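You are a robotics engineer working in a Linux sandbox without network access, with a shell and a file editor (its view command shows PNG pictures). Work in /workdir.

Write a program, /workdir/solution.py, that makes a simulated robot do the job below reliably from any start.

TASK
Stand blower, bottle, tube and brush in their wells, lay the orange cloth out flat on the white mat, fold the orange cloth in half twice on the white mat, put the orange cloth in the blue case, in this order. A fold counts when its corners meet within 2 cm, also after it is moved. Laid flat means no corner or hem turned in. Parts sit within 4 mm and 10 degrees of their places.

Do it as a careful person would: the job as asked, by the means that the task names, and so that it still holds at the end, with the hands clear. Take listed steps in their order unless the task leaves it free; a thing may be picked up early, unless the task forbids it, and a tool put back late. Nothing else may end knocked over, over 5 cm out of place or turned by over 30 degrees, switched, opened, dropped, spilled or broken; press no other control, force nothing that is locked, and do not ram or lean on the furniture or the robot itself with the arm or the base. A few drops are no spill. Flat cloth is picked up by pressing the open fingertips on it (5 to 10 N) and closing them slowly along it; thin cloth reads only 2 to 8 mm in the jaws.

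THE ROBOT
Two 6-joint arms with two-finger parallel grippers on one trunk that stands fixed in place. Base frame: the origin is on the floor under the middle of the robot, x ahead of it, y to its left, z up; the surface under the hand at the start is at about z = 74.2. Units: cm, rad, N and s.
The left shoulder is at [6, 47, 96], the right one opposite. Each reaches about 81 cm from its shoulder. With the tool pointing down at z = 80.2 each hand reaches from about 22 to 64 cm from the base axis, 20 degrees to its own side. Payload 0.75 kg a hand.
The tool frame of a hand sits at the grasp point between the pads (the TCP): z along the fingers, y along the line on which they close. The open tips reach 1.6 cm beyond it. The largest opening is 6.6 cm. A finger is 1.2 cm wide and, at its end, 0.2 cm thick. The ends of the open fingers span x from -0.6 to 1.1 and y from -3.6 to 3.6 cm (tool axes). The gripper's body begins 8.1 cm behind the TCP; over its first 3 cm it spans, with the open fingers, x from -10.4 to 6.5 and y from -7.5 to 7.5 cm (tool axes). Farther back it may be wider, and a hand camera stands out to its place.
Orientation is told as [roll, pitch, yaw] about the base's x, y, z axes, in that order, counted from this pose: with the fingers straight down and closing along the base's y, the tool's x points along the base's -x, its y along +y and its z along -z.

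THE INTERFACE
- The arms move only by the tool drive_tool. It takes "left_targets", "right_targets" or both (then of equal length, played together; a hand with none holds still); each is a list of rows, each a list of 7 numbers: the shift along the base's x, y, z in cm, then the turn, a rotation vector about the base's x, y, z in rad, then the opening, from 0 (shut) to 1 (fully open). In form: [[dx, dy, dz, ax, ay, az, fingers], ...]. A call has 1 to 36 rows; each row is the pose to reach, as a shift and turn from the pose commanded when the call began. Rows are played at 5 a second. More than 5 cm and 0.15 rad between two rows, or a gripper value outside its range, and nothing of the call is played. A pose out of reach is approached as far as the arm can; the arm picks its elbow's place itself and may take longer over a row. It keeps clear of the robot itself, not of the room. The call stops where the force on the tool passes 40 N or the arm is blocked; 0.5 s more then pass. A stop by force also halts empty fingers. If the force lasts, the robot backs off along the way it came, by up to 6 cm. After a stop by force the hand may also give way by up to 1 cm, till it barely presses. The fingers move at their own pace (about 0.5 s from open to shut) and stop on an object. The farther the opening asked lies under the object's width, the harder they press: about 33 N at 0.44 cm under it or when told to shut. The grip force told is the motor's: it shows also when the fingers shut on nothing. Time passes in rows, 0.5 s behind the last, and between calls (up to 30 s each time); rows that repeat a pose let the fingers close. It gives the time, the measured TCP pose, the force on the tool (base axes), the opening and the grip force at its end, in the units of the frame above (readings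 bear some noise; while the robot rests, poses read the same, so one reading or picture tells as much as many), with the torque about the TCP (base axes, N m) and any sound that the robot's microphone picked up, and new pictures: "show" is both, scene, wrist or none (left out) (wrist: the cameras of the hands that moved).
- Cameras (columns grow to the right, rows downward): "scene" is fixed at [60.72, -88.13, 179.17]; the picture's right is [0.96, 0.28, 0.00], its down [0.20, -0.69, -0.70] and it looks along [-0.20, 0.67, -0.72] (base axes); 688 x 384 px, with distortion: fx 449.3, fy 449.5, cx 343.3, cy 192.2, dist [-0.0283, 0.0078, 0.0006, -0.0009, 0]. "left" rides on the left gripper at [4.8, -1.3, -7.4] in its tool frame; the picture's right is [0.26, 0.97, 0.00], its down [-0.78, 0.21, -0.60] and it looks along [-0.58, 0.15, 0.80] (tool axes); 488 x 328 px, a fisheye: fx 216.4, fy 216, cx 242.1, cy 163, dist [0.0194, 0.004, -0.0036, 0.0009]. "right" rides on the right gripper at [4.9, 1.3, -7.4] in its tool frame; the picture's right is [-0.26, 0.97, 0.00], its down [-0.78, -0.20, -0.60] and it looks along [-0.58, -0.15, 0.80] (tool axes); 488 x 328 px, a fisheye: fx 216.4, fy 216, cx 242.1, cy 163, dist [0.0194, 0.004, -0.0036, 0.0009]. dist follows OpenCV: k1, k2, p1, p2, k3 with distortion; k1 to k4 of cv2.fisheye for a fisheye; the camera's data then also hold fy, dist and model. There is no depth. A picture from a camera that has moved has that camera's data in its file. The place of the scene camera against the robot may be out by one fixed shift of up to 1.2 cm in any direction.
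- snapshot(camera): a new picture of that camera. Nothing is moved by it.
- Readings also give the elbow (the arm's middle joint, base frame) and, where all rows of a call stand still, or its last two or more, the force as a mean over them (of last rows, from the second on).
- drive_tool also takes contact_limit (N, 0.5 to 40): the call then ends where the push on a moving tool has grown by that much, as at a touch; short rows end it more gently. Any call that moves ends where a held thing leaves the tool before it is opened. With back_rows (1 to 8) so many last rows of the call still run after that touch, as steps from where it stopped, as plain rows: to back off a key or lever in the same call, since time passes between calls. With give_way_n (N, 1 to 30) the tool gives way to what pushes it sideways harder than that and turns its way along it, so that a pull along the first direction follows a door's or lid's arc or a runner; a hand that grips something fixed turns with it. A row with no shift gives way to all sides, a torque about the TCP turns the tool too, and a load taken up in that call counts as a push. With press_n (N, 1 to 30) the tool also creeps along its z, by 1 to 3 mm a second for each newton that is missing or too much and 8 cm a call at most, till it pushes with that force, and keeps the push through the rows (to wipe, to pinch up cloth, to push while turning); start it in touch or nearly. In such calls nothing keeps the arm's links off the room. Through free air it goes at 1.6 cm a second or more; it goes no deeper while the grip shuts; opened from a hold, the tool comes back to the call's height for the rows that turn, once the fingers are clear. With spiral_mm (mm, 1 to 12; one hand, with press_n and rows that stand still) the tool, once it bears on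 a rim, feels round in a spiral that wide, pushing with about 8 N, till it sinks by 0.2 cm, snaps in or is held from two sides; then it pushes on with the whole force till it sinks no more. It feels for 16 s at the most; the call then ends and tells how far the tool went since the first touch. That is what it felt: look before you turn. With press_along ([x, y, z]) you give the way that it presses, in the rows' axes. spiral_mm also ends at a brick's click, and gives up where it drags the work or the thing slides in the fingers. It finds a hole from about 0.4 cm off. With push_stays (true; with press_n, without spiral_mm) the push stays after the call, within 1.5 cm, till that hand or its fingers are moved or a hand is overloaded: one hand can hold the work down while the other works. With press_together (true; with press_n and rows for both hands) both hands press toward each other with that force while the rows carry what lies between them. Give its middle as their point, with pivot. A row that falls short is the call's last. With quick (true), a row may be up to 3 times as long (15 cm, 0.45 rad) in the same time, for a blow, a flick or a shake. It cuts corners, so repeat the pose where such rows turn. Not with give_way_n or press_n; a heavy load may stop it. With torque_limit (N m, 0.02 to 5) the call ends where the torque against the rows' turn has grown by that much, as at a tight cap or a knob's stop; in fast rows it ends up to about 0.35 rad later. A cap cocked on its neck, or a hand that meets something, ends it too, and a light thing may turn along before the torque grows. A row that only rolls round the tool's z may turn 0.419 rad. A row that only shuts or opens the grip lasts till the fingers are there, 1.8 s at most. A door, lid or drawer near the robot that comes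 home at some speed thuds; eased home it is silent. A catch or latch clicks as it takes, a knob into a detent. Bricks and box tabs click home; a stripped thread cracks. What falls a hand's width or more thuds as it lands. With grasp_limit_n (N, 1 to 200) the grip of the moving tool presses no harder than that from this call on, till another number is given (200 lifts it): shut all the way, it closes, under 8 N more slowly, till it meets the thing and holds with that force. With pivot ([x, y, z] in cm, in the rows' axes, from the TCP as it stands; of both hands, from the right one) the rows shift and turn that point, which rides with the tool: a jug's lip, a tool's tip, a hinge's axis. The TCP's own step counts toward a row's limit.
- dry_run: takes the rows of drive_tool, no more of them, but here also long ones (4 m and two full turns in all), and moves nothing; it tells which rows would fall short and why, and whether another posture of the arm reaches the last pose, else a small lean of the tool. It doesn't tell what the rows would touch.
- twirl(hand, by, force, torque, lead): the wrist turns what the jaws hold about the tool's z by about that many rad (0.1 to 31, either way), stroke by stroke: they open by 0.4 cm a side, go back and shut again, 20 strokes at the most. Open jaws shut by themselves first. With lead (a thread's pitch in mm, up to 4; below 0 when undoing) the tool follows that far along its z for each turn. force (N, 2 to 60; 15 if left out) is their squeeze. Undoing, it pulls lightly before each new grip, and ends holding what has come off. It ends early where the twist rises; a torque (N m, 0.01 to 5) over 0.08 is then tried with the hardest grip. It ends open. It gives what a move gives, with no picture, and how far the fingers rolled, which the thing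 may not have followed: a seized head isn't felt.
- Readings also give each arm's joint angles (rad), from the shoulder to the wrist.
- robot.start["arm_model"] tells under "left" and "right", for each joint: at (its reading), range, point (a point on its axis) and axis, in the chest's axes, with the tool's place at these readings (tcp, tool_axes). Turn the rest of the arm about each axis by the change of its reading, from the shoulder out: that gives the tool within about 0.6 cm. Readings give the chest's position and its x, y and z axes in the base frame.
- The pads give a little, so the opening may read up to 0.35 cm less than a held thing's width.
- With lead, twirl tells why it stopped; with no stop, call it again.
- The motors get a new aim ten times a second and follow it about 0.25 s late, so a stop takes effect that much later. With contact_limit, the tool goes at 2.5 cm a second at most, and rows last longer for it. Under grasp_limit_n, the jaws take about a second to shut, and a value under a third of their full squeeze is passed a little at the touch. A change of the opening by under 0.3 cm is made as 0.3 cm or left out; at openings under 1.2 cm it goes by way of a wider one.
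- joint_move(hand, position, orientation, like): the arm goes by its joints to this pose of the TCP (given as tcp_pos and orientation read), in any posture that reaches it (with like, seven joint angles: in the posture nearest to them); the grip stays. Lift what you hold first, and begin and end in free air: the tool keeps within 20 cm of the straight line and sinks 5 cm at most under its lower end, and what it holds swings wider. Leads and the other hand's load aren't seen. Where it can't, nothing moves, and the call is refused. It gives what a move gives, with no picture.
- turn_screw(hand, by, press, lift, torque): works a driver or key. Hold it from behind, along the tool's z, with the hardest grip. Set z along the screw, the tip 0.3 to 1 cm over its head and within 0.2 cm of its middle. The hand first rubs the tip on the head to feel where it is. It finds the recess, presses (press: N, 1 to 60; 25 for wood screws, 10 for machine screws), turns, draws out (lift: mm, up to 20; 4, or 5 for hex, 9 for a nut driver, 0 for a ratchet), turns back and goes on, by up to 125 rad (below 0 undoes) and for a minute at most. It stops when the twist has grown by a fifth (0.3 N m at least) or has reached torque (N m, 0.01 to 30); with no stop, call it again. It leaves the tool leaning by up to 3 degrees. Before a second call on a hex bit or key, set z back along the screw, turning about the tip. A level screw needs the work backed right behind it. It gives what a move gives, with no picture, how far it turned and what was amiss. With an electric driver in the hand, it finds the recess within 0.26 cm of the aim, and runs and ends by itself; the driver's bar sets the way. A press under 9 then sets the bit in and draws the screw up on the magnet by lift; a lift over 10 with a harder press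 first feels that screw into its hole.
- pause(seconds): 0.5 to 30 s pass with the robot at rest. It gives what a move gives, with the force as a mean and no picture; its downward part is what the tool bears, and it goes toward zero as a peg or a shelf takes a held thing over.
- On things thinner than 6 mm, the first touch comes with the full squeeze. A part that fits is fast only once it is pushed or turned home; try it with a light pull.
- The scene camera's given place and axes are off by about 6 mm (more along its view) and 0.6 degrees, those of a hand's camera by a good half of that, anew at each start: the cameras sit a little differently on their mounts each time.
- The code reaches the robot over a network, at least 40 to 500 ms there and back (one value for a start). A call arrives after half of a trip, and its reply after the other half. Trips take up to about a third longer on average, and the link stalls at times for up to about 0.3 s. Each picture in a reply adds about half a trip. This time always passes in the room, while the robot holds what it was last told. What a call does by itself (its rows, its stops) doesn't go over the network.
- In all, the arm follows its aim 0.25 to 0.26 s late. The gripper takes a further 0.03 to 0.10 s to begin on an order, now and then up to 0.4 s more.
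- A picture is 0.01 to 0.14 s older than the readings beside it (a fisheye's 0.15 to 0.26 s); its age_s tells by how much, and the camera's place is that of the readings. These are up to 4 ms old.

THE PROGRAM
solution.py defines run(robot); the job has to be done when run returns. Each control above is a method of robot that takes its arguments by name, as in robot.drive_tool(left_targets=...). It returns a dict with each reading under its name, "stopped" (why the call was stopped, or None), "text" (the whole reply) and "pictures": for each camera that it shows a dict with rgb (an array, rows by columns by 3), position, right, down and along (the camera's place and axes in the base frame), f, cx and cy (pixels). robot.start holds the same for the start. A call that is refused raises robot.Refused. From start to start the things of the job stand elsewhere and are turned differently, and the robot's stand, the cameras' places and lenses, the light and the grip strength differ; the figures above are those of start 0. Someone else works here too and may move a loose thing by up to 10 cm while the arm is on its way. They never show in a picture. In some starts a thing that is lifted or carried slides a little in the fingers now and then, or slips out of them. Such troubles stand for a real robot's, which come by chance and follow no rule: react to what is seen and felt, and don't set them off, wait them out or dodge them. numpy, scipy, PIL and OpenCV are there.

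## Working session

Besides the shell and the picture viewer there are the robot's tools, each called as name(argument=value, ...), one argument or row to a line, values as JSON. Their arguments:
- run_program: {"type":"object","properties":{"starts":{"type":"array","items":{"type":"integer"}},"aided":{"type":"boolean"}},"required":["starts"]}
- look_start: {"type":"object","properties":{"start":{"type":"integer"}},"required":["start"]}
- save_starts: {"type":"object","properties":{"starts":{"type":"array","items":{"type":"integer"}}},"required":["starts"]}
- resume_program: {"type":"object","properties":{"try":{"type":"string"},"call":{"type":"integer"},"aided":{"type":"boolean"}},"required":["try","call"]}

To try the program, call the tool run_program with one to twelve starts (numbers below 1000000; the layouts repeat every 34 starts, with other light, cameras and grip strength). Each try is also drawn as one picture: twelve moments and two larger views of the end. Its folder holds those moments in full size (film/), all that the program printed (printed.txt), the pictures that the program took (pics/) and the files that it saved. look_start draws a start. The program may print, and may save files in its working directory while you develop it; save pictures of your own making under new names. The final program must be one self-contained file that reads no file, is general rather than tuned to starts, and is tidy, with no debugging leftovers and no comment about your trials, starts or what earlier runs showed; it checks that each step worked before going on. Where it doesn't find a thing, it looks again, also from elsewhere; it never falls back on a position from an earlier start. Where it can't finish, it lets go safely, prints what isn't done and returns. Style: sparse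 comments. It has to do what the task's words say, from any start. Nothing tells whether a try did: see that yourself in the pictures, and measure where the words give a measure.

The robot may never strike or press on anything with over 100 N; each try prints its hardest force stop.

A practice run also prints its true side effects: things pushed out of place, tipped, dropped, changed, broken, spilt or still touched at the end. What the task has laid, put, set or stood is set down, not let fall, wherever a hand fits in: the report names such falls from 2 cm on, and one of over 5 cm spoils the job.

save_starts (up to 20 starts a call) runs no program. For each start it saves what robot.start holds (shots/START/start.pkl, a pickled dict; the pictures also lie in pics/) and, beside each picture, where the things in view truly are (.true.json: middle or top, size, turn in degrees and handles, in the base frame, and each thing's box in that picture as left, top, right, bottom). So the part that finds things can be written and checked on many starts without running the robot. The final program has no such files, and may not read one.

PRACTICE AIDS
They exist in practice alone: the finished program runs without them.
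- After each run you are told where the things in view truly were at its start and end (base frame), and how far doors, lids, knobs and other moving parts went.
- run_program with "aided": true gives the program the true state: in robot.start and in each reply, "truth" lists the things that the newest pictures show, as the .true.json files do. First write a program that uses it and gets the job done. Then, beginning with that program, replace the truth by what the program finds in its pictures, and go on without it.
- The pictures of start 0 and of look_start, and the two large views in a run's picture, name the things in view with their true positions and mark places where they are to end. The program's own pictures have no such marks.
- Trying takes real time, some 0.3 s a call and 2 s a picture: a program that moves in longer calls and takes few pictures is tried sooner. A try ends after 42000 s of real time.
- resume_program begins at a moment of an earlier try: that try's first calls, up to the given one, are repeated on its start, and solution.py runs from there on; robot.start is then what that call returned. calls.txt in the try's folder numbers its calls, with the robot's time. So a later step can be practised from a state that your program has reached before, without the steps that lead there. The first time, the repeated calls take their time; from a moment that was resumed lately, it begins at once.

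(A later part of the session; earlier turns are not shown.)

View /workdir/v/a.png

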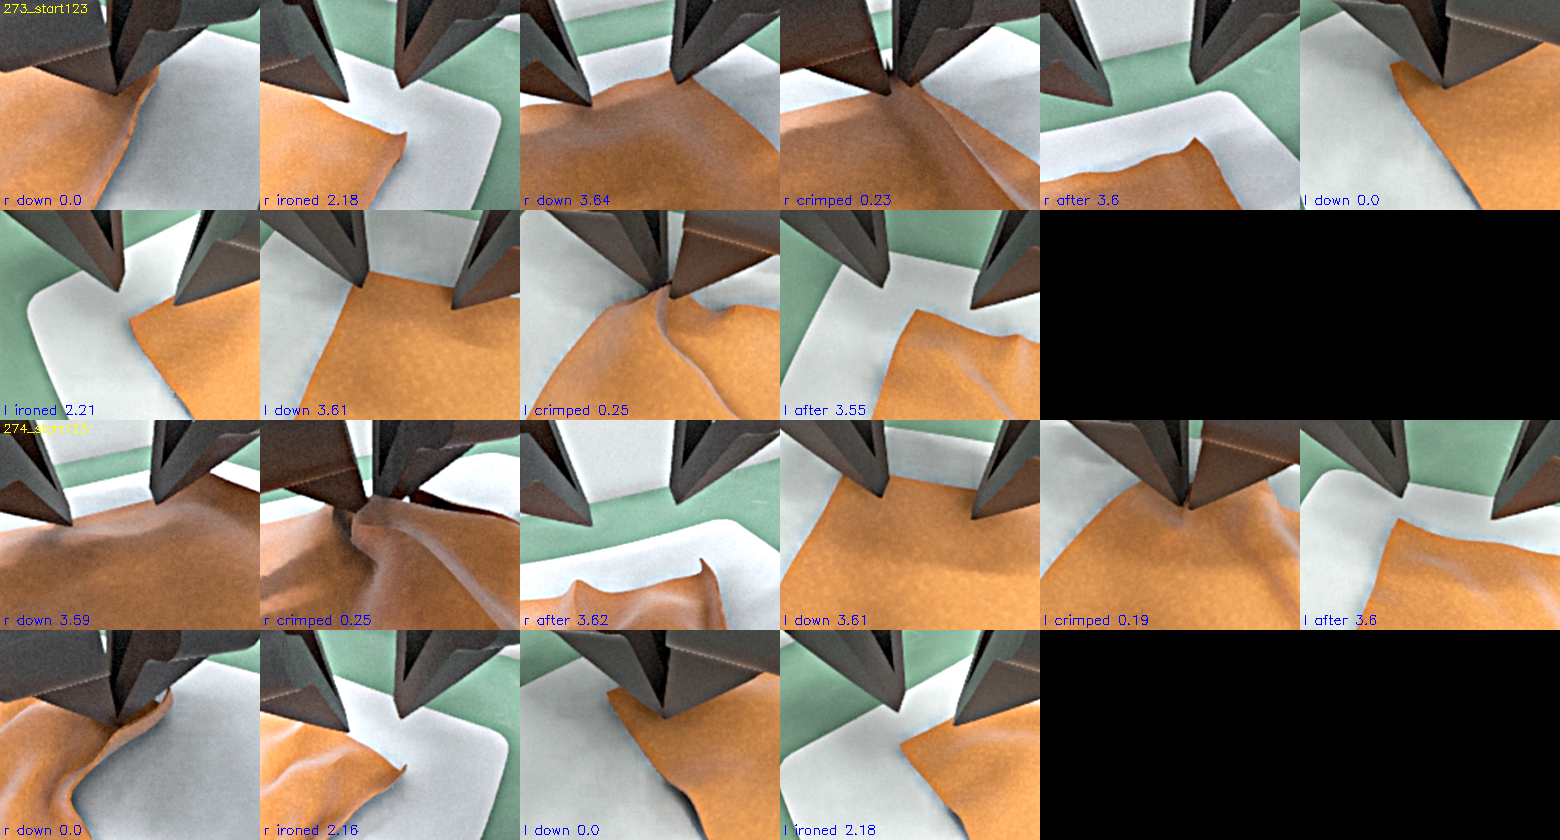

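```bash
cd /workdir && echo '[{"state":"246_start123","do":[["iron",1],["crimp",1,1.5,0.6,3.6,1.8],["iron",2],["crimp",2,1.5,0.6,3.6,1.8]]},{"state":"246_start123","do":[["crimp",1,1.7,0.6,3.6,2.4],["crimp",2,1.7,0.6,3.6,2.4],["crimp",0,1.7,0.6,3.6,2.4],["crimp",3,1.7,0.6,3.6,2.4]]}]' > queue.json
```

```text
(no output)
```

resume_program(
  try="272_start123",
  call=459,
  aided=true,
)

```text
start 123: the program ran to its end; ended at 882 s after 57 calls; force stops 0; side effects: none; picture: runs/275_start123/film.png
truly, at the start (base frame, cm): black air blower middle [61.5, 33.7, 79.4], turned 133.0 degrees; white spray bottle middle [49.8, 50.3, 79.1], turned 11.0 degrees; yellow swab tube middle [67.4, 51.4, 78.2], turned -104.0 degrees; red keyboard brush middle [46.3, 30.7, 78.6], turned -72.0 degrees; orange cloth middle [31.7, 43.4, 76.2], its own corners [[27.8, 40.1, 74.1], [35.9, 35.2, 74.1], [26.0, 38.7, 76.8], [36.1, 55.6, 74.1]], 20% lying open; white mat top [43.5, 6.0, 74.2], turned -90.0 degrees; blue case top [37.0, -27.5, 74.4], turned -90.0 degrees; blue case middle [40.2, -27.5, 75.5], turned -90.0 degrees
truly, at the end (base frame, cm): black air blower middle [51.7, -19.4, 79.8], turned 48.0 degrees; white spray bottle middle [51.5, -25.8, 79.5], turned -66.0 degrees; yellow swab tube middle [51.5, -31.2, 78.6], turned -160.0 degrees; red keyboard brush middle [51.5, -36.2, 79.0], turned -92.0 degrees; orange cloth middle [44.1, 6.0, 74.4], its own corners [[30.3, -9.5, 74.3], [29.1, 19.9, 74.3], [56.8, 21.0, 75.8], [59.1, -6.6, 75.7]], 97% lying open; white mat top [43.5, 6.0, 74.2], turned -90.0 degrees; blue case top [37.0, -27.5, 74.4], turned -90.0 degrees; blue case middle [40.2, -27.5, 75.5], turned -90.0 degrees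; silver upright middle [33.5, -75.0, 77.0], turned -90.0 degrees
```

resume_program(
  try="272_start123",
  call=459,
  aided=true,
)

```text
start 123: the program ran to its end; ended at 896 s after 64 calls; force stops 0; side effects: none; picture: runs/276_start123/film.png
truly, at the start (base frame, cm): black air blower middle [61.5, 33.7, 79.4], turned 133.0 degrees; white spray bottle middle [49.8, 50.3, 79.1], turned 11.0 degrees; yellow swab tube middle [67.4, 51.4, 78.2], turned -104.0 degrees; red keyboard brush middle [46.3, 30.7, 78.6], turned -72.0 degrees; orange cloth middle [31.7, 43.4, 76.2], its own corners [[27.8, 40.1, 74.1], [35.9, 35.2, 74.1], [26.0, 38.7, 76.8], [36.1, 55.6, 74.1]], 20% lying open; white mat top [43.5, 6.0, 74.2], turned -90.0 degrees; blue case top [37.0, -27.5, 74.4], turned -90.0 degrees; blue case middle [40.2, -27.5, 75.5], turned -90.0 degrees
truly, at the end (base frame, cm): black air blower middle [51.7, -19.4, 79.8], turned 48.0 degrees; white spray bottle middle [51.5, -25.8, 79.5], turned -66.0 degrees; yellow swab tube middle [51.5, -31.2, 78.6], turned -160.0 degrees; red keyboard brush middle [51.5, -36.2, 79.0], turned -92.0 degrees; orange cloth middle [43.6, 5.6, 74.4], its own corners [[28.6, -7.8, 74.3], [30.0, 20.3, 74.3], [58.1, 19.7, 74.9], [57.8, -8.4, 75.5]], 96% lying open; white mat top [43.5, 6.0, 74.2], turned -90.0 degrees; blue case top [37.0, -27.5, 74.4], turned -90.0 degrees; blue case middle [40.2, -27.5, 75.5], turned -90.0 degrees; silver upright middle [33.5, -75.0, 77.0], turned -90.0 degrees
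```

```bash
cd /workdir; G='T |iron|crimp|FAIL' ./show.sh 275 276 | sed -E 's/ max [0-9.]*//' | grep -v "T start"
```

```text
== runs/275_start123
SEEN 0 VARIANT {'state': '246_start123', 'do': [['iron', 1], ['crimp', 1, 1.5, 0.6, 3.6, 1.8], ['iron', 2], ['crimp', 2, 1.5, 0.6, 3.6, 1.8]]}
T iron 1 [] [28.47 29.24 29.36 29.28]
  T down   0:(-15.2 -15.0 0.1) 1:(-14.9 14.2 0.1) 2:(13.9 13.6 1.6) 3:(14.0 -13.7 1.8) [6.6, 0.0] R (12.3 -12.7 0.4) L (-12.5 32.1 26.4)
  ironed   0:(-15.2 -15.0 0.1) 1:(-14.9 14.2 0.1) 2:(13.9 13.6 1.6) 3:(13.8 -14.6 1.3) [6.6, 2.22] R (12.6 -13.5 5.1) L (-12.5 32.1 26.4)
T crimp 1 [1.5, 0.6, 3.6, 1.8] [28.67 29.22 29.37 29.31]
  T down   0:(-15.2 -15.0 0.1) 1:(-14.9 14.2 0.1) 2:(13.9 13.6 1.6) 3:(14.2 -15.0 0.1) [6.6, 3.61] R (13.6 -13.0 0.5) L (-12.3 32.1 26.8)
  crimped  0:(-13.9 -15.9 0.1) 1:(-14.9 13.7 0.1) 2:(14.4 13.6 1.3) 3:(13.9 -14.9 1.5) [6.6, 3.64] R (13.3 -13.4 5.7) L (-12.3 32.1 26.8)
T iron 2 [] [28.3  28.47 29.74 29.68]
  T down   0:(-13.9 -15.9 0.1) 1:(-14.8 13.7 0.1) 2:(14.8 13.6 0.8) 3:(13.9 -14.9 1.5) [0.0, 6.44] R (-12.6 -44.0 26.7) L (13.2 11.8 0.1)
  ironed   0:(-13.9 -15.9 0.1) 1:(-14.8 13.7 0.1) 2:(14.3 13.8 1.3) 3:(13.9 -14.9 1.5) [2.15, 6.44] R (-12.6 -44.0 26.7) L (13.6 12.5 5.4)
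T crimp 2 [1.5, 0.6, 3.6, 1.8] [28.37 28.38 29.69 29.78]
  T down   0:(-13.9 -15.9 0.1) 1:(-14.8 13.7 0.1) 2:(14.6 13.7 1.0) 3:(13.9 -14.9 1.5) [3.59, 6.44] R (-12.5 -44.0 26.4) L (14.3 12.3 0.1)
  crimped  0:(-13.2 -15.5 0.1) 1:(-14.4 13.9 0.1) 2:(13.3 15.0 1.6) 3:(15.6 -12.6 1.5) [3.62, 6.44] R (-12.5 -44.0 26.4) L (14.0 12.3 6.3)
== runs/276_start123
SEEN 0 VARIANT {'state': '246_start123', 'do': [['crimp', 1, 1.7, 0.6, 3.6, 2.4], ['crimp', 2, 1.7, 0.6, 3.6, 2.4], ['crimp', 0, 1.7, 0.6, 3.6, 2.4], ['crimp', 3, 1.7, 0.6, 3.6, 2.4]]}
T crimp 1 [1.7, 0.6, 3.6, 2.4] [28.47 29.24 29.36 29.28]
  T down   0:(-15.2 -15.0 0.1) 1:(-14.9 14.2 0.1) 2:(13.9 13.6 1.6) 3:(14.2 -14.9 0.8) [6.6, 3.61] R (13.6 -12.4 0.6) L (-12.6 32.1 26.4)
  crimped  0:(-14.3 -15.6 0.1) 1:(-15.0 14.1 0.1) 2:(13.8 13.6 1.7) 3:(14.2 -14.4 1.3) [6.6, 3.56] R (13.3 -12.6 5.9) L (-12.6 32.1 26.4)
T crimp 2 [1.7, 0.6, 3.6, 2.4] [28.4  28.19 29.53 29.8 ]
  T down   0:(-14.3 -15.6 0.1) 1:(-15.0 14.1 0.1) 2:(14.5 13.8 0.1) 3:(14.2 -14.4 1.3) [3.62, 6.6] R (-12.5 -44.1 26.5) L (14.0 12.0 0.2)
  crimped  0:(-14.5 -14.9 0.1) 1:(-13.3 14.7 0.1) 2:(15.1 13.2 0.6) 3:(14.4 -14.3 1.3) [3.61, 6.6] R (-12.5 -44.1 26.5) L (13.5 12.3 6.1)
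T crimp 0 [1.7, 0.6, 3.6, 2.4] [28.62 28.63 28.71 29.43]
  T down   0:(-14.5 -14.8 0.1) 1:(-13.3 14.7 0.1) 2:(15.1 13.2 0.6) 3:(14.4 -14.3 1.3) [6.6, 3.6] R (-13.7 -13.1 0.2) L (-12.5 32.2 26.3)
  crimped  0:(-14.9 -13.8 0.1) 1:(-13.3 14.7 0.1) 2:(15.1 13.2 0.6) 3:(14.3 -14.4 1.3) [6.6, 3.62] R (-13.9 -13.2 6.6) L (-12.5 32.2 26.3)
T crimp 3 [1.7, 0.6, 3.6, 2.4] [29.13 28.73 28.59 28.95]
  T down   0:(-14.9 -13.8 0.1) 1:(-13.3 14.7 0.0) 2:(15.1 13.2 0.6) 3:(14.3 -14.4 1.3) [3.6, 6.42] R (-12.5 -44.2 26.5) L (-12.9 12.7 0.0)
  crimped  0:(-14.9 -13.8 0.1) 1:(-13.5 14.3 0.1) 2:(14.6 13.7 0.7) 3:(14.3 -14.4 1.3) [3.58, 6.42] R (-12.5 -44.2 26.5) L (-12.9 12.8 6.4)
```

View /workdir/v/a.png

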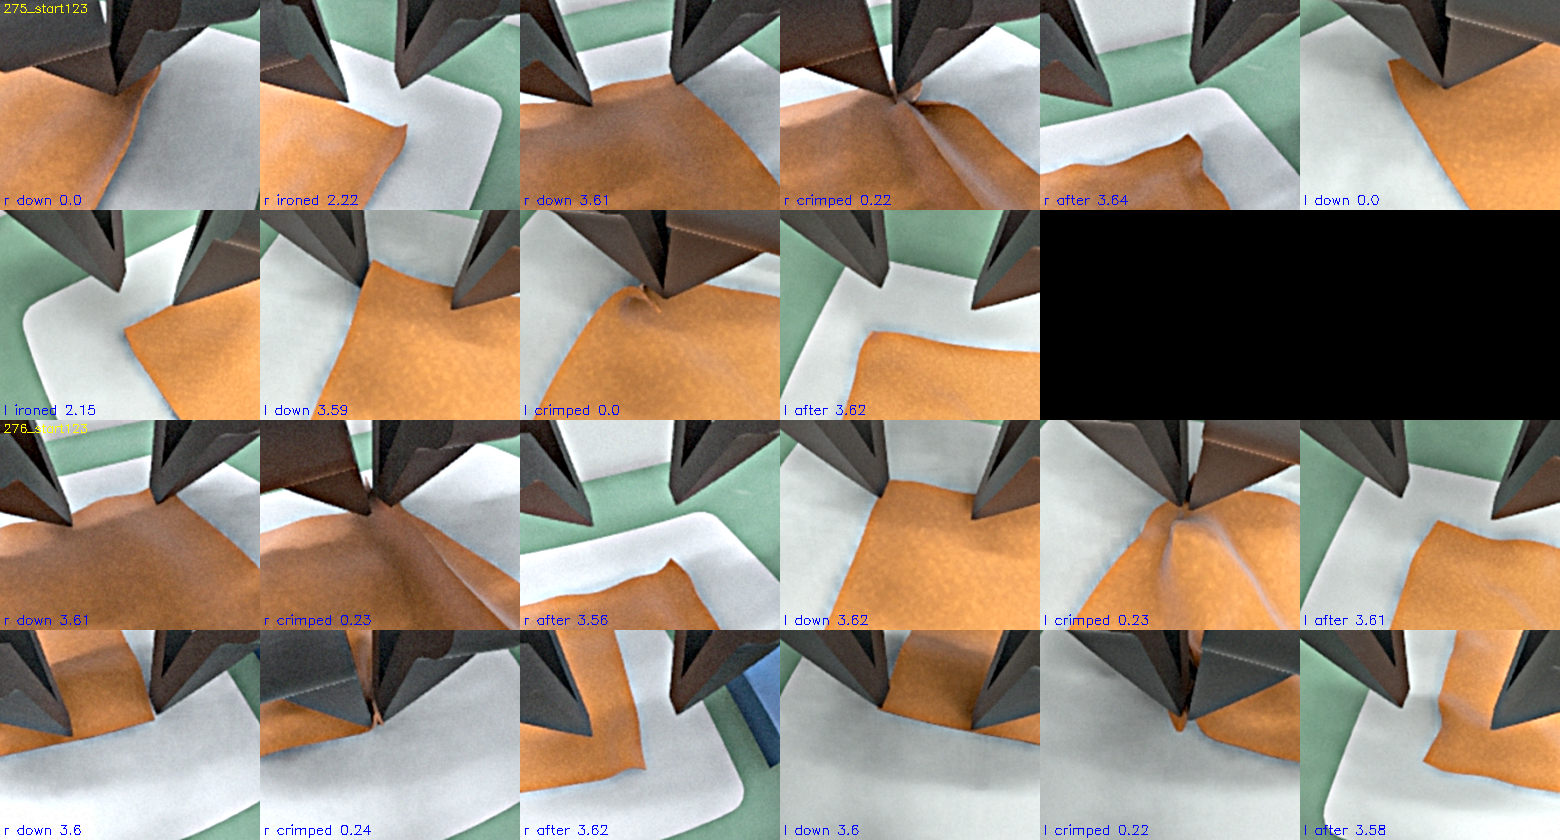

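```bash
cd /workdir && python3 - <<'EOF'
from ed import *
sub('q2.py',"if kind=='iron': iron1(c,c.left,q[2],unit(q[2]-o.centre),*a)","""if kind=='iron': iron1(c,c.left,q[2],unit(q[2]-o.centre),*a)
            elif kind=='along': iron1(c,c.left,q[2]+(a[1],a[2],0),heading(a[0]),*a[3:])
            elif kind=='gape': c.gapes(o)""")
EOF
./build.sh q2.py; echo '[{"state":"246_start123","do":[["gape"],["iron",4.5,4.3,0.05,8],["gape"],["along",1.57,-1.2,0,4.5,4.2,0.03,8],["along",0,0,-1.5,4.5,4.2,0.03,8],["gape"]]},{"state":"246_start123","do":[["iron",3.3,3.1,0.02,20],["gape"]]}]' > queue.json
```

```text
(no output)
```

resume_program(
  try="255_start123",
  call=493,
  aided=true,
)

```text
start 123: the program ran to its end; ended at 971 s after 66 calls; force stops 0; side effects: none; picture: runs/277_start123/film.png
truly, at the start (base frame, cm): black air blower middle [61.5, 33.7, 79.4], turned 133.0 degrees; white spray bottle middle [49.8, 50.3, 79.1], turned 11.0 degrees; yellow swab tube middle [67.4, 51.4, 78.2], turned -104.0 degrees; red keyboard brush middle [46.3, 30.7, 78.6], turned -72.0 degrees; orange cloth middle [31.7, 43.4, 76.2], its own corners [[27.8, 40.1, 74.1], [35.9, 35.2, 74.1], [26.0, 38.7, 76.8], [36.1, 55.6, 74.1]], 20% lying open; white mat top [43.5, 6.0, 74.2], turned -90.0 degrees; blue case top [37.0, -27.5, 74.4], turned -90.0 degrees; blue case middle [40.2, -27.5, 75.5], turned -90.0 degrees
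truly, at the end (base frame, cm): black air blower middle [51.7, -19.4, 79.8], turned 48.0 degrees; white spray bottle middle [51.5, -25.8, 79.5], turned -66.0 degrees; yellow swab tube middle [51.5, -31.2, 78.6], turned -160.0 degrees; red keyboard brush middle [51.5, -36.2, 79.0], turned -92.0 degrees; orange cloth middle [44.7, 5.1, 74.7], its own corners [[51.9, 12.4, 74.5], [51.2, 12.4, 74.3], [51.7, 12.0, 74.3], [50.9, 11.2, 75.7]], 26% lying open; white mat top [43.5, 6.0, 74.2], turned -90.0 degrees; blue case top [37.0, -27.5, 74.4], turned -90.0 degrees; blue case middle [40.2, -27.5, 75.5], turned -90.0 degrees
```

resume_program(
  try="255_start123",
  call=493,
  aided=true,
)

```text
start 123: the program ran to its end; ended at 908 s after 29 calls; force stops 0; side effects: none; picture: runs/278_start123/film.png
truly, at the start (base frame, cm): black air blower middle [61.5, 33.7, 79.4], turned 133.0 degrees; white spray bottle middle [49.8, 50.3, 79.1], turned 11.0 degrees; yellow swab tube middle [67.4, 51.4, 78.2], turned -104.0 degrees; red keyboard brush middle [46.3, 30.7, 78.6], turned -72.0 degrees; orange cloth middle [31.7, 43.4, 76.2], its own corners [[27.8, 40.1, 74.1], [35.9, 35.2, 74.1], [26.0, 38.7, 76.8], [36.1, 55.6, 74.1]], 20% lying open; white mat top [43.5, 6.0, 74.2], turned -90.0 degrees; blue case top [37.0, -27.5, 74.4], turned -90.0 degrees; blue case middle [40.2, -27.5, 75.5], turned -90.0 degrees
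truly, at the end (base frame, cm): black air blower middle [51.7, -19.4, 79.8], turned 48.0 degrees; white spray bottle middle [51.5, -25.8, 79.5], turned -66.0 degrees; yellow swab tube middle [51.5, -31.2, 78.6], turned -160.0 degrees; red keyboard brush middle [51.5, -36.2, 79.0], turned -92.0 degrees; orange cloth middle [45.0, 5.7, 74.7], its own corners [[51.7, 13.7, 74.5], [50.9, 13.5, 74.4], [51.4, 13.2, 74.3], [50.7, 11.9, 75.9]], 26% lying open; white mat top [43.5, 6.0, 74.2], turned -90.0 degrees; blue case top [37.0, -27.5, 74.4], turned -90.0 degrees; blue case middle [40.2, -27.5, 75.5], turned -90.0 degrees
```

```bash
cd /workdir; G='T |RISE|FAIL' ./show.sh 277 278 | sed -E 's/ R \(.*L \(/ L (/' | grep -v "T start"
```

```text
== runs/277_start123
SEEN 0 VARIANT {'state': '246_start123', 'do': [['gape'], ['iron', 4.5, 4.3, 0.05, 8], ['gape'], ['along', 1.57, -1.2, 0, 4.5, 4.2, 0.03, 8], ['along', 0, 0, -1.5, 4.5, 4.2, 0.03, 8], ['gape
T gape [] [14.67 14.3  15.38 14.85] [0.86 0.51 0.51 0.51]
RISE [8.68 7.1 ] 0.59 true [-0.18 -0.    0.2 ] [-0.98  0.1   0.1 ] [-0.58 -0.4   0.1 ] [-1.28 -1.5   1.8 ]
T iron [4.5, 4.3, 0.05, 8] [14.57 14.32 15.33 14.83] [0.77 0.44 0.46 0.6 ]
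  T on     0:(8.6 7.0 0.5) 1:(7.9 7.0 0.3) 2:(8.3 6.6 0.1) 3:(7.7 5.2 1.5) max 2.2 [0.0, 6.59] L (5.7 3.7 0.3)
  T open   0:(8.7 6.9 0.2) 1:(8.0 7.0 0.1) 2:(8.4 6.6 0.1) 3:(7.6 5.2 1.7) max 2.5 [4.33, 6.59] L (6.8 4.6 0.4)
  T off    0:(8.7 7.2 0.3) 1:(7.9 7.2 0.1) 2:(8.4 6.8 0.1) 3:(7.5 5.8 1.8) max 2.4 [4.3, 6.59] L (7.0 5.2 5.7)
T gape [] [14.69 14.64 15.23 14.63] [0.7  0.6  0.4  0.53]
RISE [8.91 7.12] 0.59 true [-0.21  0.08  0.3 ] [-1.01  0.08  0.1 ] [-0.51 -0.32  0.1 ] [-1.41 -1.32  1.8 ]
T along [1.57, -1.2, 0, 4.5, 4.2, 0.03, 8] [14.68 14.6  15.34 14.7 ] [0.71 0.57 0.38 0.59]
  T on     0:(8.8 7.1 0.4) 1:(8.0 7.1 0.1) 2:(8.5 6.7 0.1) 3:(7.8 4.7 2.5) max 3.4 [0.0, 6.59] L (7.7 2.5 0.4)
  T open   0:(8.9 6.3 0.4) 1:(8.2 6.2 0.2) 2:(8.6 5.9 0.1) 3:(7.9 4.1 2.3) max 3.1 [4.22, 6.59] L (7.7 3.8 0.5)
  T off    0:(8.8 6.5 0.3) 1:(8.0 6.5 0.1) 2:(8.5 6.1 0.1) 3:(7.9 5.2 1.4) max 1.9 [4.18, 6.59] L (7.4 4.4 5.7)
T along [0, 0, -1.5, 4.5, 4.2, 0.03, 8] [14.94 14.54 14.97 14.63] [0.63 0.67 0.31 0.55]
  T on     0:(8.8 6.5 0.6) 1:(8.0 6.5 0.3) 2:(8.5 6.1 0.1) 3:(7.4 5.2 1.8) max 2.3 [0.0, 6.59] L (4.5 4.9 0.4)
  T open   0:(8.4 6.4 0.5) 1:(7.7 6.4 0.4) 2:(8.2 6.0 0.1) 3:(7.2 5.2 1.7) max 2.1 [4.24, 6.59] L (6.1 4.6 0.4)
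  T off    0:(8.4 6.4 0.3) 1:(7.7 6.4 0.1) 2:(8.2 6.0 0.1) 3:(7.4 5.2 1.5) max 2.0 [4.2, 6.59] L (6.3 4.9 5.6)
T gape [] [14.87 14.72 15.28 14.56] [0.6  0.67 0.37 0.56]
RISE [8.63 6.34] 0.51 true [-0.23  0.06  0.3 ] [-0.93  0.06  0.1 ] [-0.43 -0.34  0.1 ] [-1.23 -1.14  1.5 ]
  T end    0:(8.4 6.4 0.3) 1:(7.7 6.4 0.1) 2:(8.2 6.0 0.1) 3:(7.4 5.2 1.5) max 2.0 [6.4, 6.59] L (2.8 11.1 18.8)
T [14.85 14.6  15.45 14.58] [0.57 0.61 0.45 0.65]
== runs/278_start123
SEEN 0 VARIANT {'state': '246_start123', 'do': [['iron', 3.3, 3.1, 0.02, 20], ['gape']]}
T iron [3.3, 3.1, 0.02, 20] [14.67 14.3  15.38 14.85] [0.86 0.51 0.51 0.51]
  T on     0:(8.5 7.1 0.9) 1:(7.7 7.2 0.6) 2:(8.2 6.8 0.1) 3:(8.0 5.3 0.8) max 1.9 [0.0, 6.59] L (6.6 4.6 0.3)
  T open   0:(8.5 7.2 0.2) 1:(7.7 7.0 0.2) 2:(8.2 6.7 0.1) 3:(7.9 5.1 0.9) max 2.3 [3.14, 6.59] L (7.6 5.2 0.3)
  T off    0:(8.2 7.7 0.3) 1:(7.4 7.5 0.2) 2:(7.9 7.2 0.1) 3:(7.2 5.9 1.7) max 2.5 [3.12, 6.59] L (6.9 6.3 3.6)
T gape [] [14.68 14.64 15.34 14.57] [0.6  0.6  0.32 0.63]
RISE [8.39 7.5 ] 0.47 true [-0.19  0.2   0.3 ] [-0.99 -0.    0.2 ] [-0.49 -0.3   0.1 ] [-1.19 -1.6   1.7 ]
  T end    0:(8.2 7.7 0.3) 1:(7.4 7.5 0.2) 2:(7.9 7.2 0.1) 3:(7.2 5.9 1.7) max 2.5 [6.6, 6.59] L (2.8 12.0 18.9)
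T [14.72 14.55 15.22 14.56] [0.62 0.53 0.33 0.54]
```

View /workdir/v/a.png

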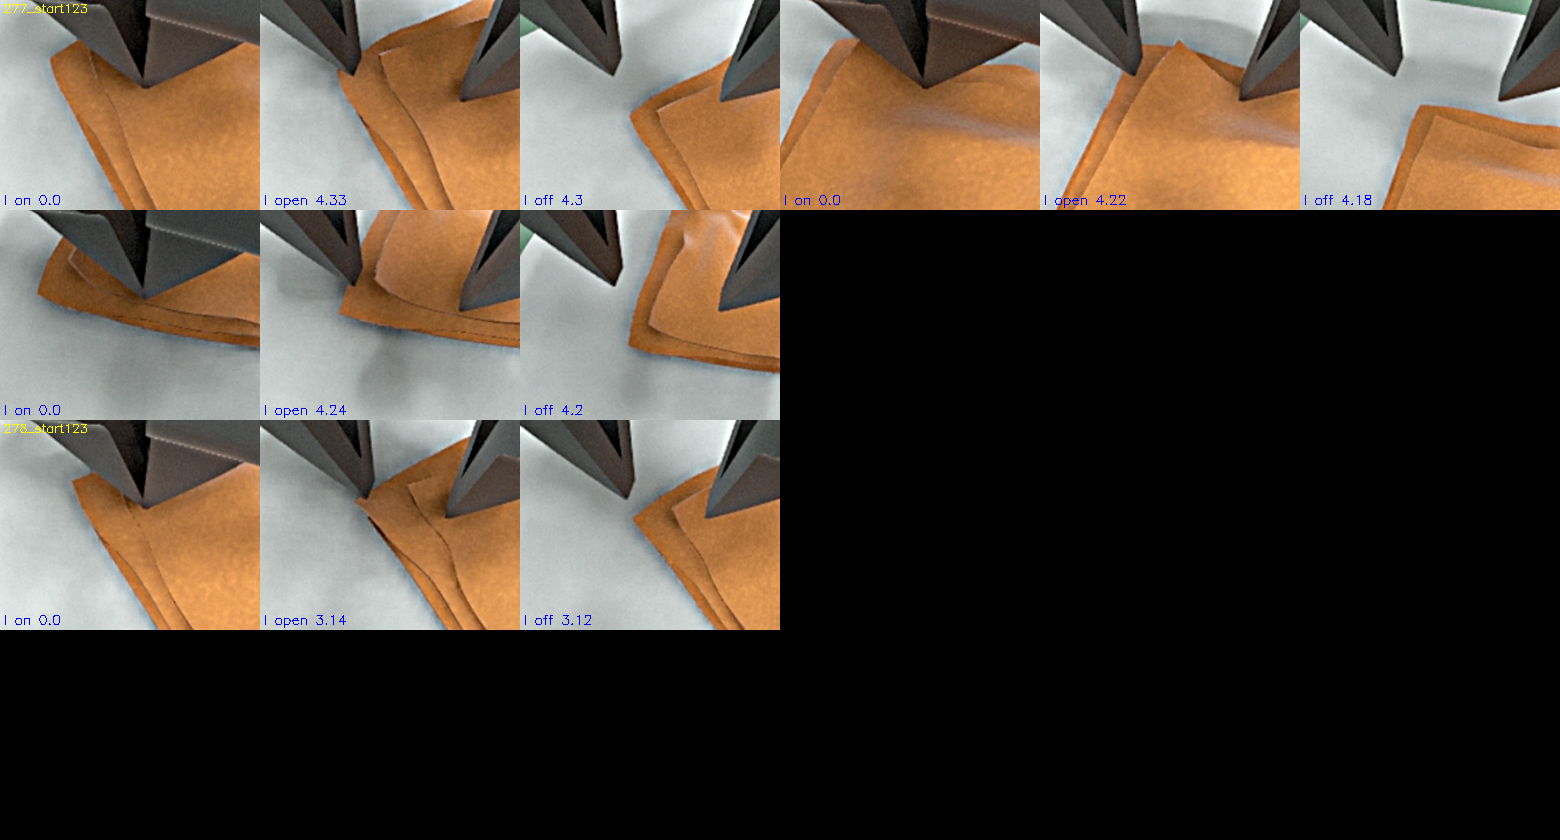

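```bash
cd /workdir && python3 - <<'EOF'
from ed import *
sub('d_items',"for back in np.arange(back, 1.6, 0.1):","for back in np.arange(back, max(back + 0.05, 1.6), 0.1):")
sub('q2.py',"            elif kind=='gape': c.gapes(o)","""            elif kind=='gape': c.gapes(o)
            elif kind=='low':
                ims=[]
                for s,b,H,d in a:
                    arm=c.arms[s]; p=q[2]; pose=c.viewpoint(arm,p,H,b-bearing(p-arm.shoulder),d/H,0.4); log('T low',s,b,H,d,pose is not None)
                    if pose is None: continue
                    c.take_turn(arm); c.go(arm,arm.raised(pose,8),pose,grip=1.0,step=3,rest=2); v=c.look(arm); c.go(arm,arm.raised(pose,8),step=3)
                    rise_note(c,v,p,0); u=v.project(p).ravel(); h=7*216/d; S=200/h
                    im=cv2.warpAffine(v.rgb,np.array([[-S,0,S*(u[0]+h)],[0,-S,S*(u[1]+h*.82)]]),(400,328),flags=cv2.INTER_CUBIC)
                    for w in v.project(cc(c)): cv2.circle(im,(int(S*(u[0]+h-w[0])),int(S*(u[1]+h*.82-w[1]))),2,(0,0,255),-1)
                    ims.append(np.hstack([v.rgb[::-1,::-1],im]))
                sheet(ims,'sheet.png',2,1)""")
EOF
./build.sh q2.py; echo '[{"state":"246_start123","do":[["low",[1,0.78,7.5,30],[0,-0.78,6,22],[0,-0.78,5,14],[0,-0.3,6,24]]]}]' > queue.json; grep -n "    def look(self" -A28 src/*.py | cut -d- -f3-; grep -n "def room" -A10 src/d_items.py
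```

```text
src/a_core.py:589:    def look(self, arm):
        return arm.view({**self.reading, **self.call("snapshot", camera=arm.name)})

    def scene(self, reply=None):
        view = View((reply or self.call("snapshot", camera="scene"))["pictures"]["scene"])
        view.white = self.scene_white
        return view.placed(*self.scene_pose) if self.scene_pose else view

    def follow(self, paths, grips=None, rest=1, **options):
        """Plays equally long lists of poses, one for each arm; gives the reason for a stop, if any."""
        grips = grips or {}
        paths = {arm: list(path) + [path[-1]] * rest for arm, path in paths.items()}
        count = len(next(iter(paths.values())))
        openings = {arm: np.r_[np.linspace(arm.grip, grips.get(arm, arm.grip), count - rest + 1)[1:],
                               [grips.get(arm, arm.grip)] * rest] for arm in paths}
        for arm, path in paths.items():
            if count > 36:
                arm.rows(path, openings[arm])
        for part in np.array_split(np.arange(count), -(-count // 36)):
            before = {arm: arm.q for arm in paths}
            plans = {arm: arm.rows([path[i] for i in part], openings[arm][part], 3 if options.get("quick") else 1)
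                     for arm, path in paths.items()}
            reply = self.call("drive_tool", **{arm.name + "_targets": plan[0] for arm, plan in plans.items()}, **options)
            for arm, (_, q, play) in plans.items():
                # a joint that has not moved has only taken up play
                taken_up = np.clip(play + (q - arm.q) / arm.FRICTION, -1, 1)
                arm.play = play if reply["stopped"] else np.where(np.abs(arm.q - before[arm]) > 0.005, play, taken_up)
                arm.grip = openings[arm][part[-1]]
            if reply["stopped"]:
135:    def room(self, pose, shape=HAND_CORNERS):
136-        """How far the hand's body keeps from the table, the case, the walls and the robot's stand."""
137-        corners = pose[0] + shape @ pose[1].T
138-        x, y = self.mat.local(corners).T
139-        below = np.where(self.case.gap(corners) < 5, Case.RIM - 1.5, TABLE_Z) if self.case else Case.RIM
140-        stand = np.maximum(corners[:, 0] - STAND_X, corners[:, 2] - STAND_Z)
141-        return min(FAR_WALL - x.max(), SIDE_WALL - y.max(), np.min(corners[:, 2] - below), stand.min())
142-
143-    def obstacles(self, but=None):
144-        return np.vstack([self.heap] + [item.spheres() for item in self.items if item is not but and item.foot is not None])
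145-
```

resume_program(
  try="255_start123",
  call=493,
  aided=true,
)

```text
start 123: the program ran to its end; ended at 891 s after 14 calls; force stops 0; side effects: none; picture: runs/279_start123/film.png
truly, at the start (base frame, cm): black air blower middle [61.5, 33.7, 79.4], turned 133.0 degrees; white spray bottle middle [49.8, 50.3, 79.1], turned 11.0 degrees; yellow swab tube middle [67.4, 51.4, 78.2], turned -104.0 degrees; red keyboard brush middle [46.3, 30.7, 78.6], turned -72.0 degrees; orange cloth middle [31.7, 43.4, 76.2], its own corners [[27.8, 40.1, 74.1], [35.9, 35.2, 74.1], [26.0, 38.7, 76.8], [36.1, 55.6, 74.1]], 20% lying open; white mat top [43.5, 6.0, 74.2], turned -90.0 degrees; blue case top [37.0, -27.5, 74.4], turned -90.0 degrees; blue case middle [40.2, -27.5, 75.5], turned -90.0 degrees
truly, at the end (base frame, cm): black air blower middle [51.7, -19.4, 79.8], turned 48.0 degrees; white spray bottle middle [51.5, -25.8, 79.5], turned -66.0 degrees; yellow swab tube middle [51.5, -31.2, 78.6], turned -160.0 degrees; red keyboard brush middle [51.5, -36.2, 79.0], turned -92.0 degrees; orange cloth middle [45.0, 5.6, 74.7], its own corners [[52.0, 13.1, 74.4], [51.2, 13.2, 74.3], [51.6, 12.7, 74.3], [50.9, 11.6, 76.0]], 26% lying open; white mat top [43.5, 6.0, 74.2], turned -90.0 degrees; blue case top [37.0, -27.5, 74.4], turned -90.0 degrees; blue case middle [40.2, -27.5, 75.5], turned -90.0 degrees; silver upright middle [33.5, -75.0, 77.0], turned -90.0 degrees
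FAILED OutOfReach('the left hand cannot reach [43. 18. 87.]')
```

```bash
cd /workdir; G='T |RISE|FAIL|STOP' ./show.sh 279 | sed -E 's/ R \(.*L \(/ L (/' | grep -v "T start"
```

```text
== runs/279_start123
SEEN 0 VARIANT {'state': '246_start123', 'do': [['low', [1, 0.78, 7.5, 30], [0, -0.78, 6, 22], [0, -0.78, 5, 14], [0, -0.3, 6, 24]]]}
T low [[1, 0.78, 7.5, 30], [0, -0.78, 6, 22], [0, -0.78, 5, 14], [0, -0.3, 6, 24]] [14.67 14.3  15.36 14.78] [0.81 0.58 0.5  0.49]
T low 1 0.78 7.5 30 True
RISE [8.68 7.1 ] 0.0 true [-0.18  0.    0.2 ] [-0.98  0.1   0.1 ] [-0.58 -0.4   0.1 ] [-1.28 -1.5   1.8 ]
T low 0 -0.78 6 22 True
RISE [8.68 7.1 ] 0.0 true [-0.18  0.    0.2 ] [-0.98  0.1   0.1 ] [-0.58 -0.4   0.1 ] [-1.28 -1.5   1.8 ]
T low 0 -0.78 5 14 True
RISE [8.68 7.1 ] 0.0 true [-0.18  0.    0.2 ] [-0.98  0.1   0.1 ] [-0.58 -0.4   0.1 ] [-1.28 -1.5   1.8 ]
T low 0 -0.3 6 24 True
FAILED 890.6 ollow(paths, grips, rest, **options)
```

View /workdir/v/a.png

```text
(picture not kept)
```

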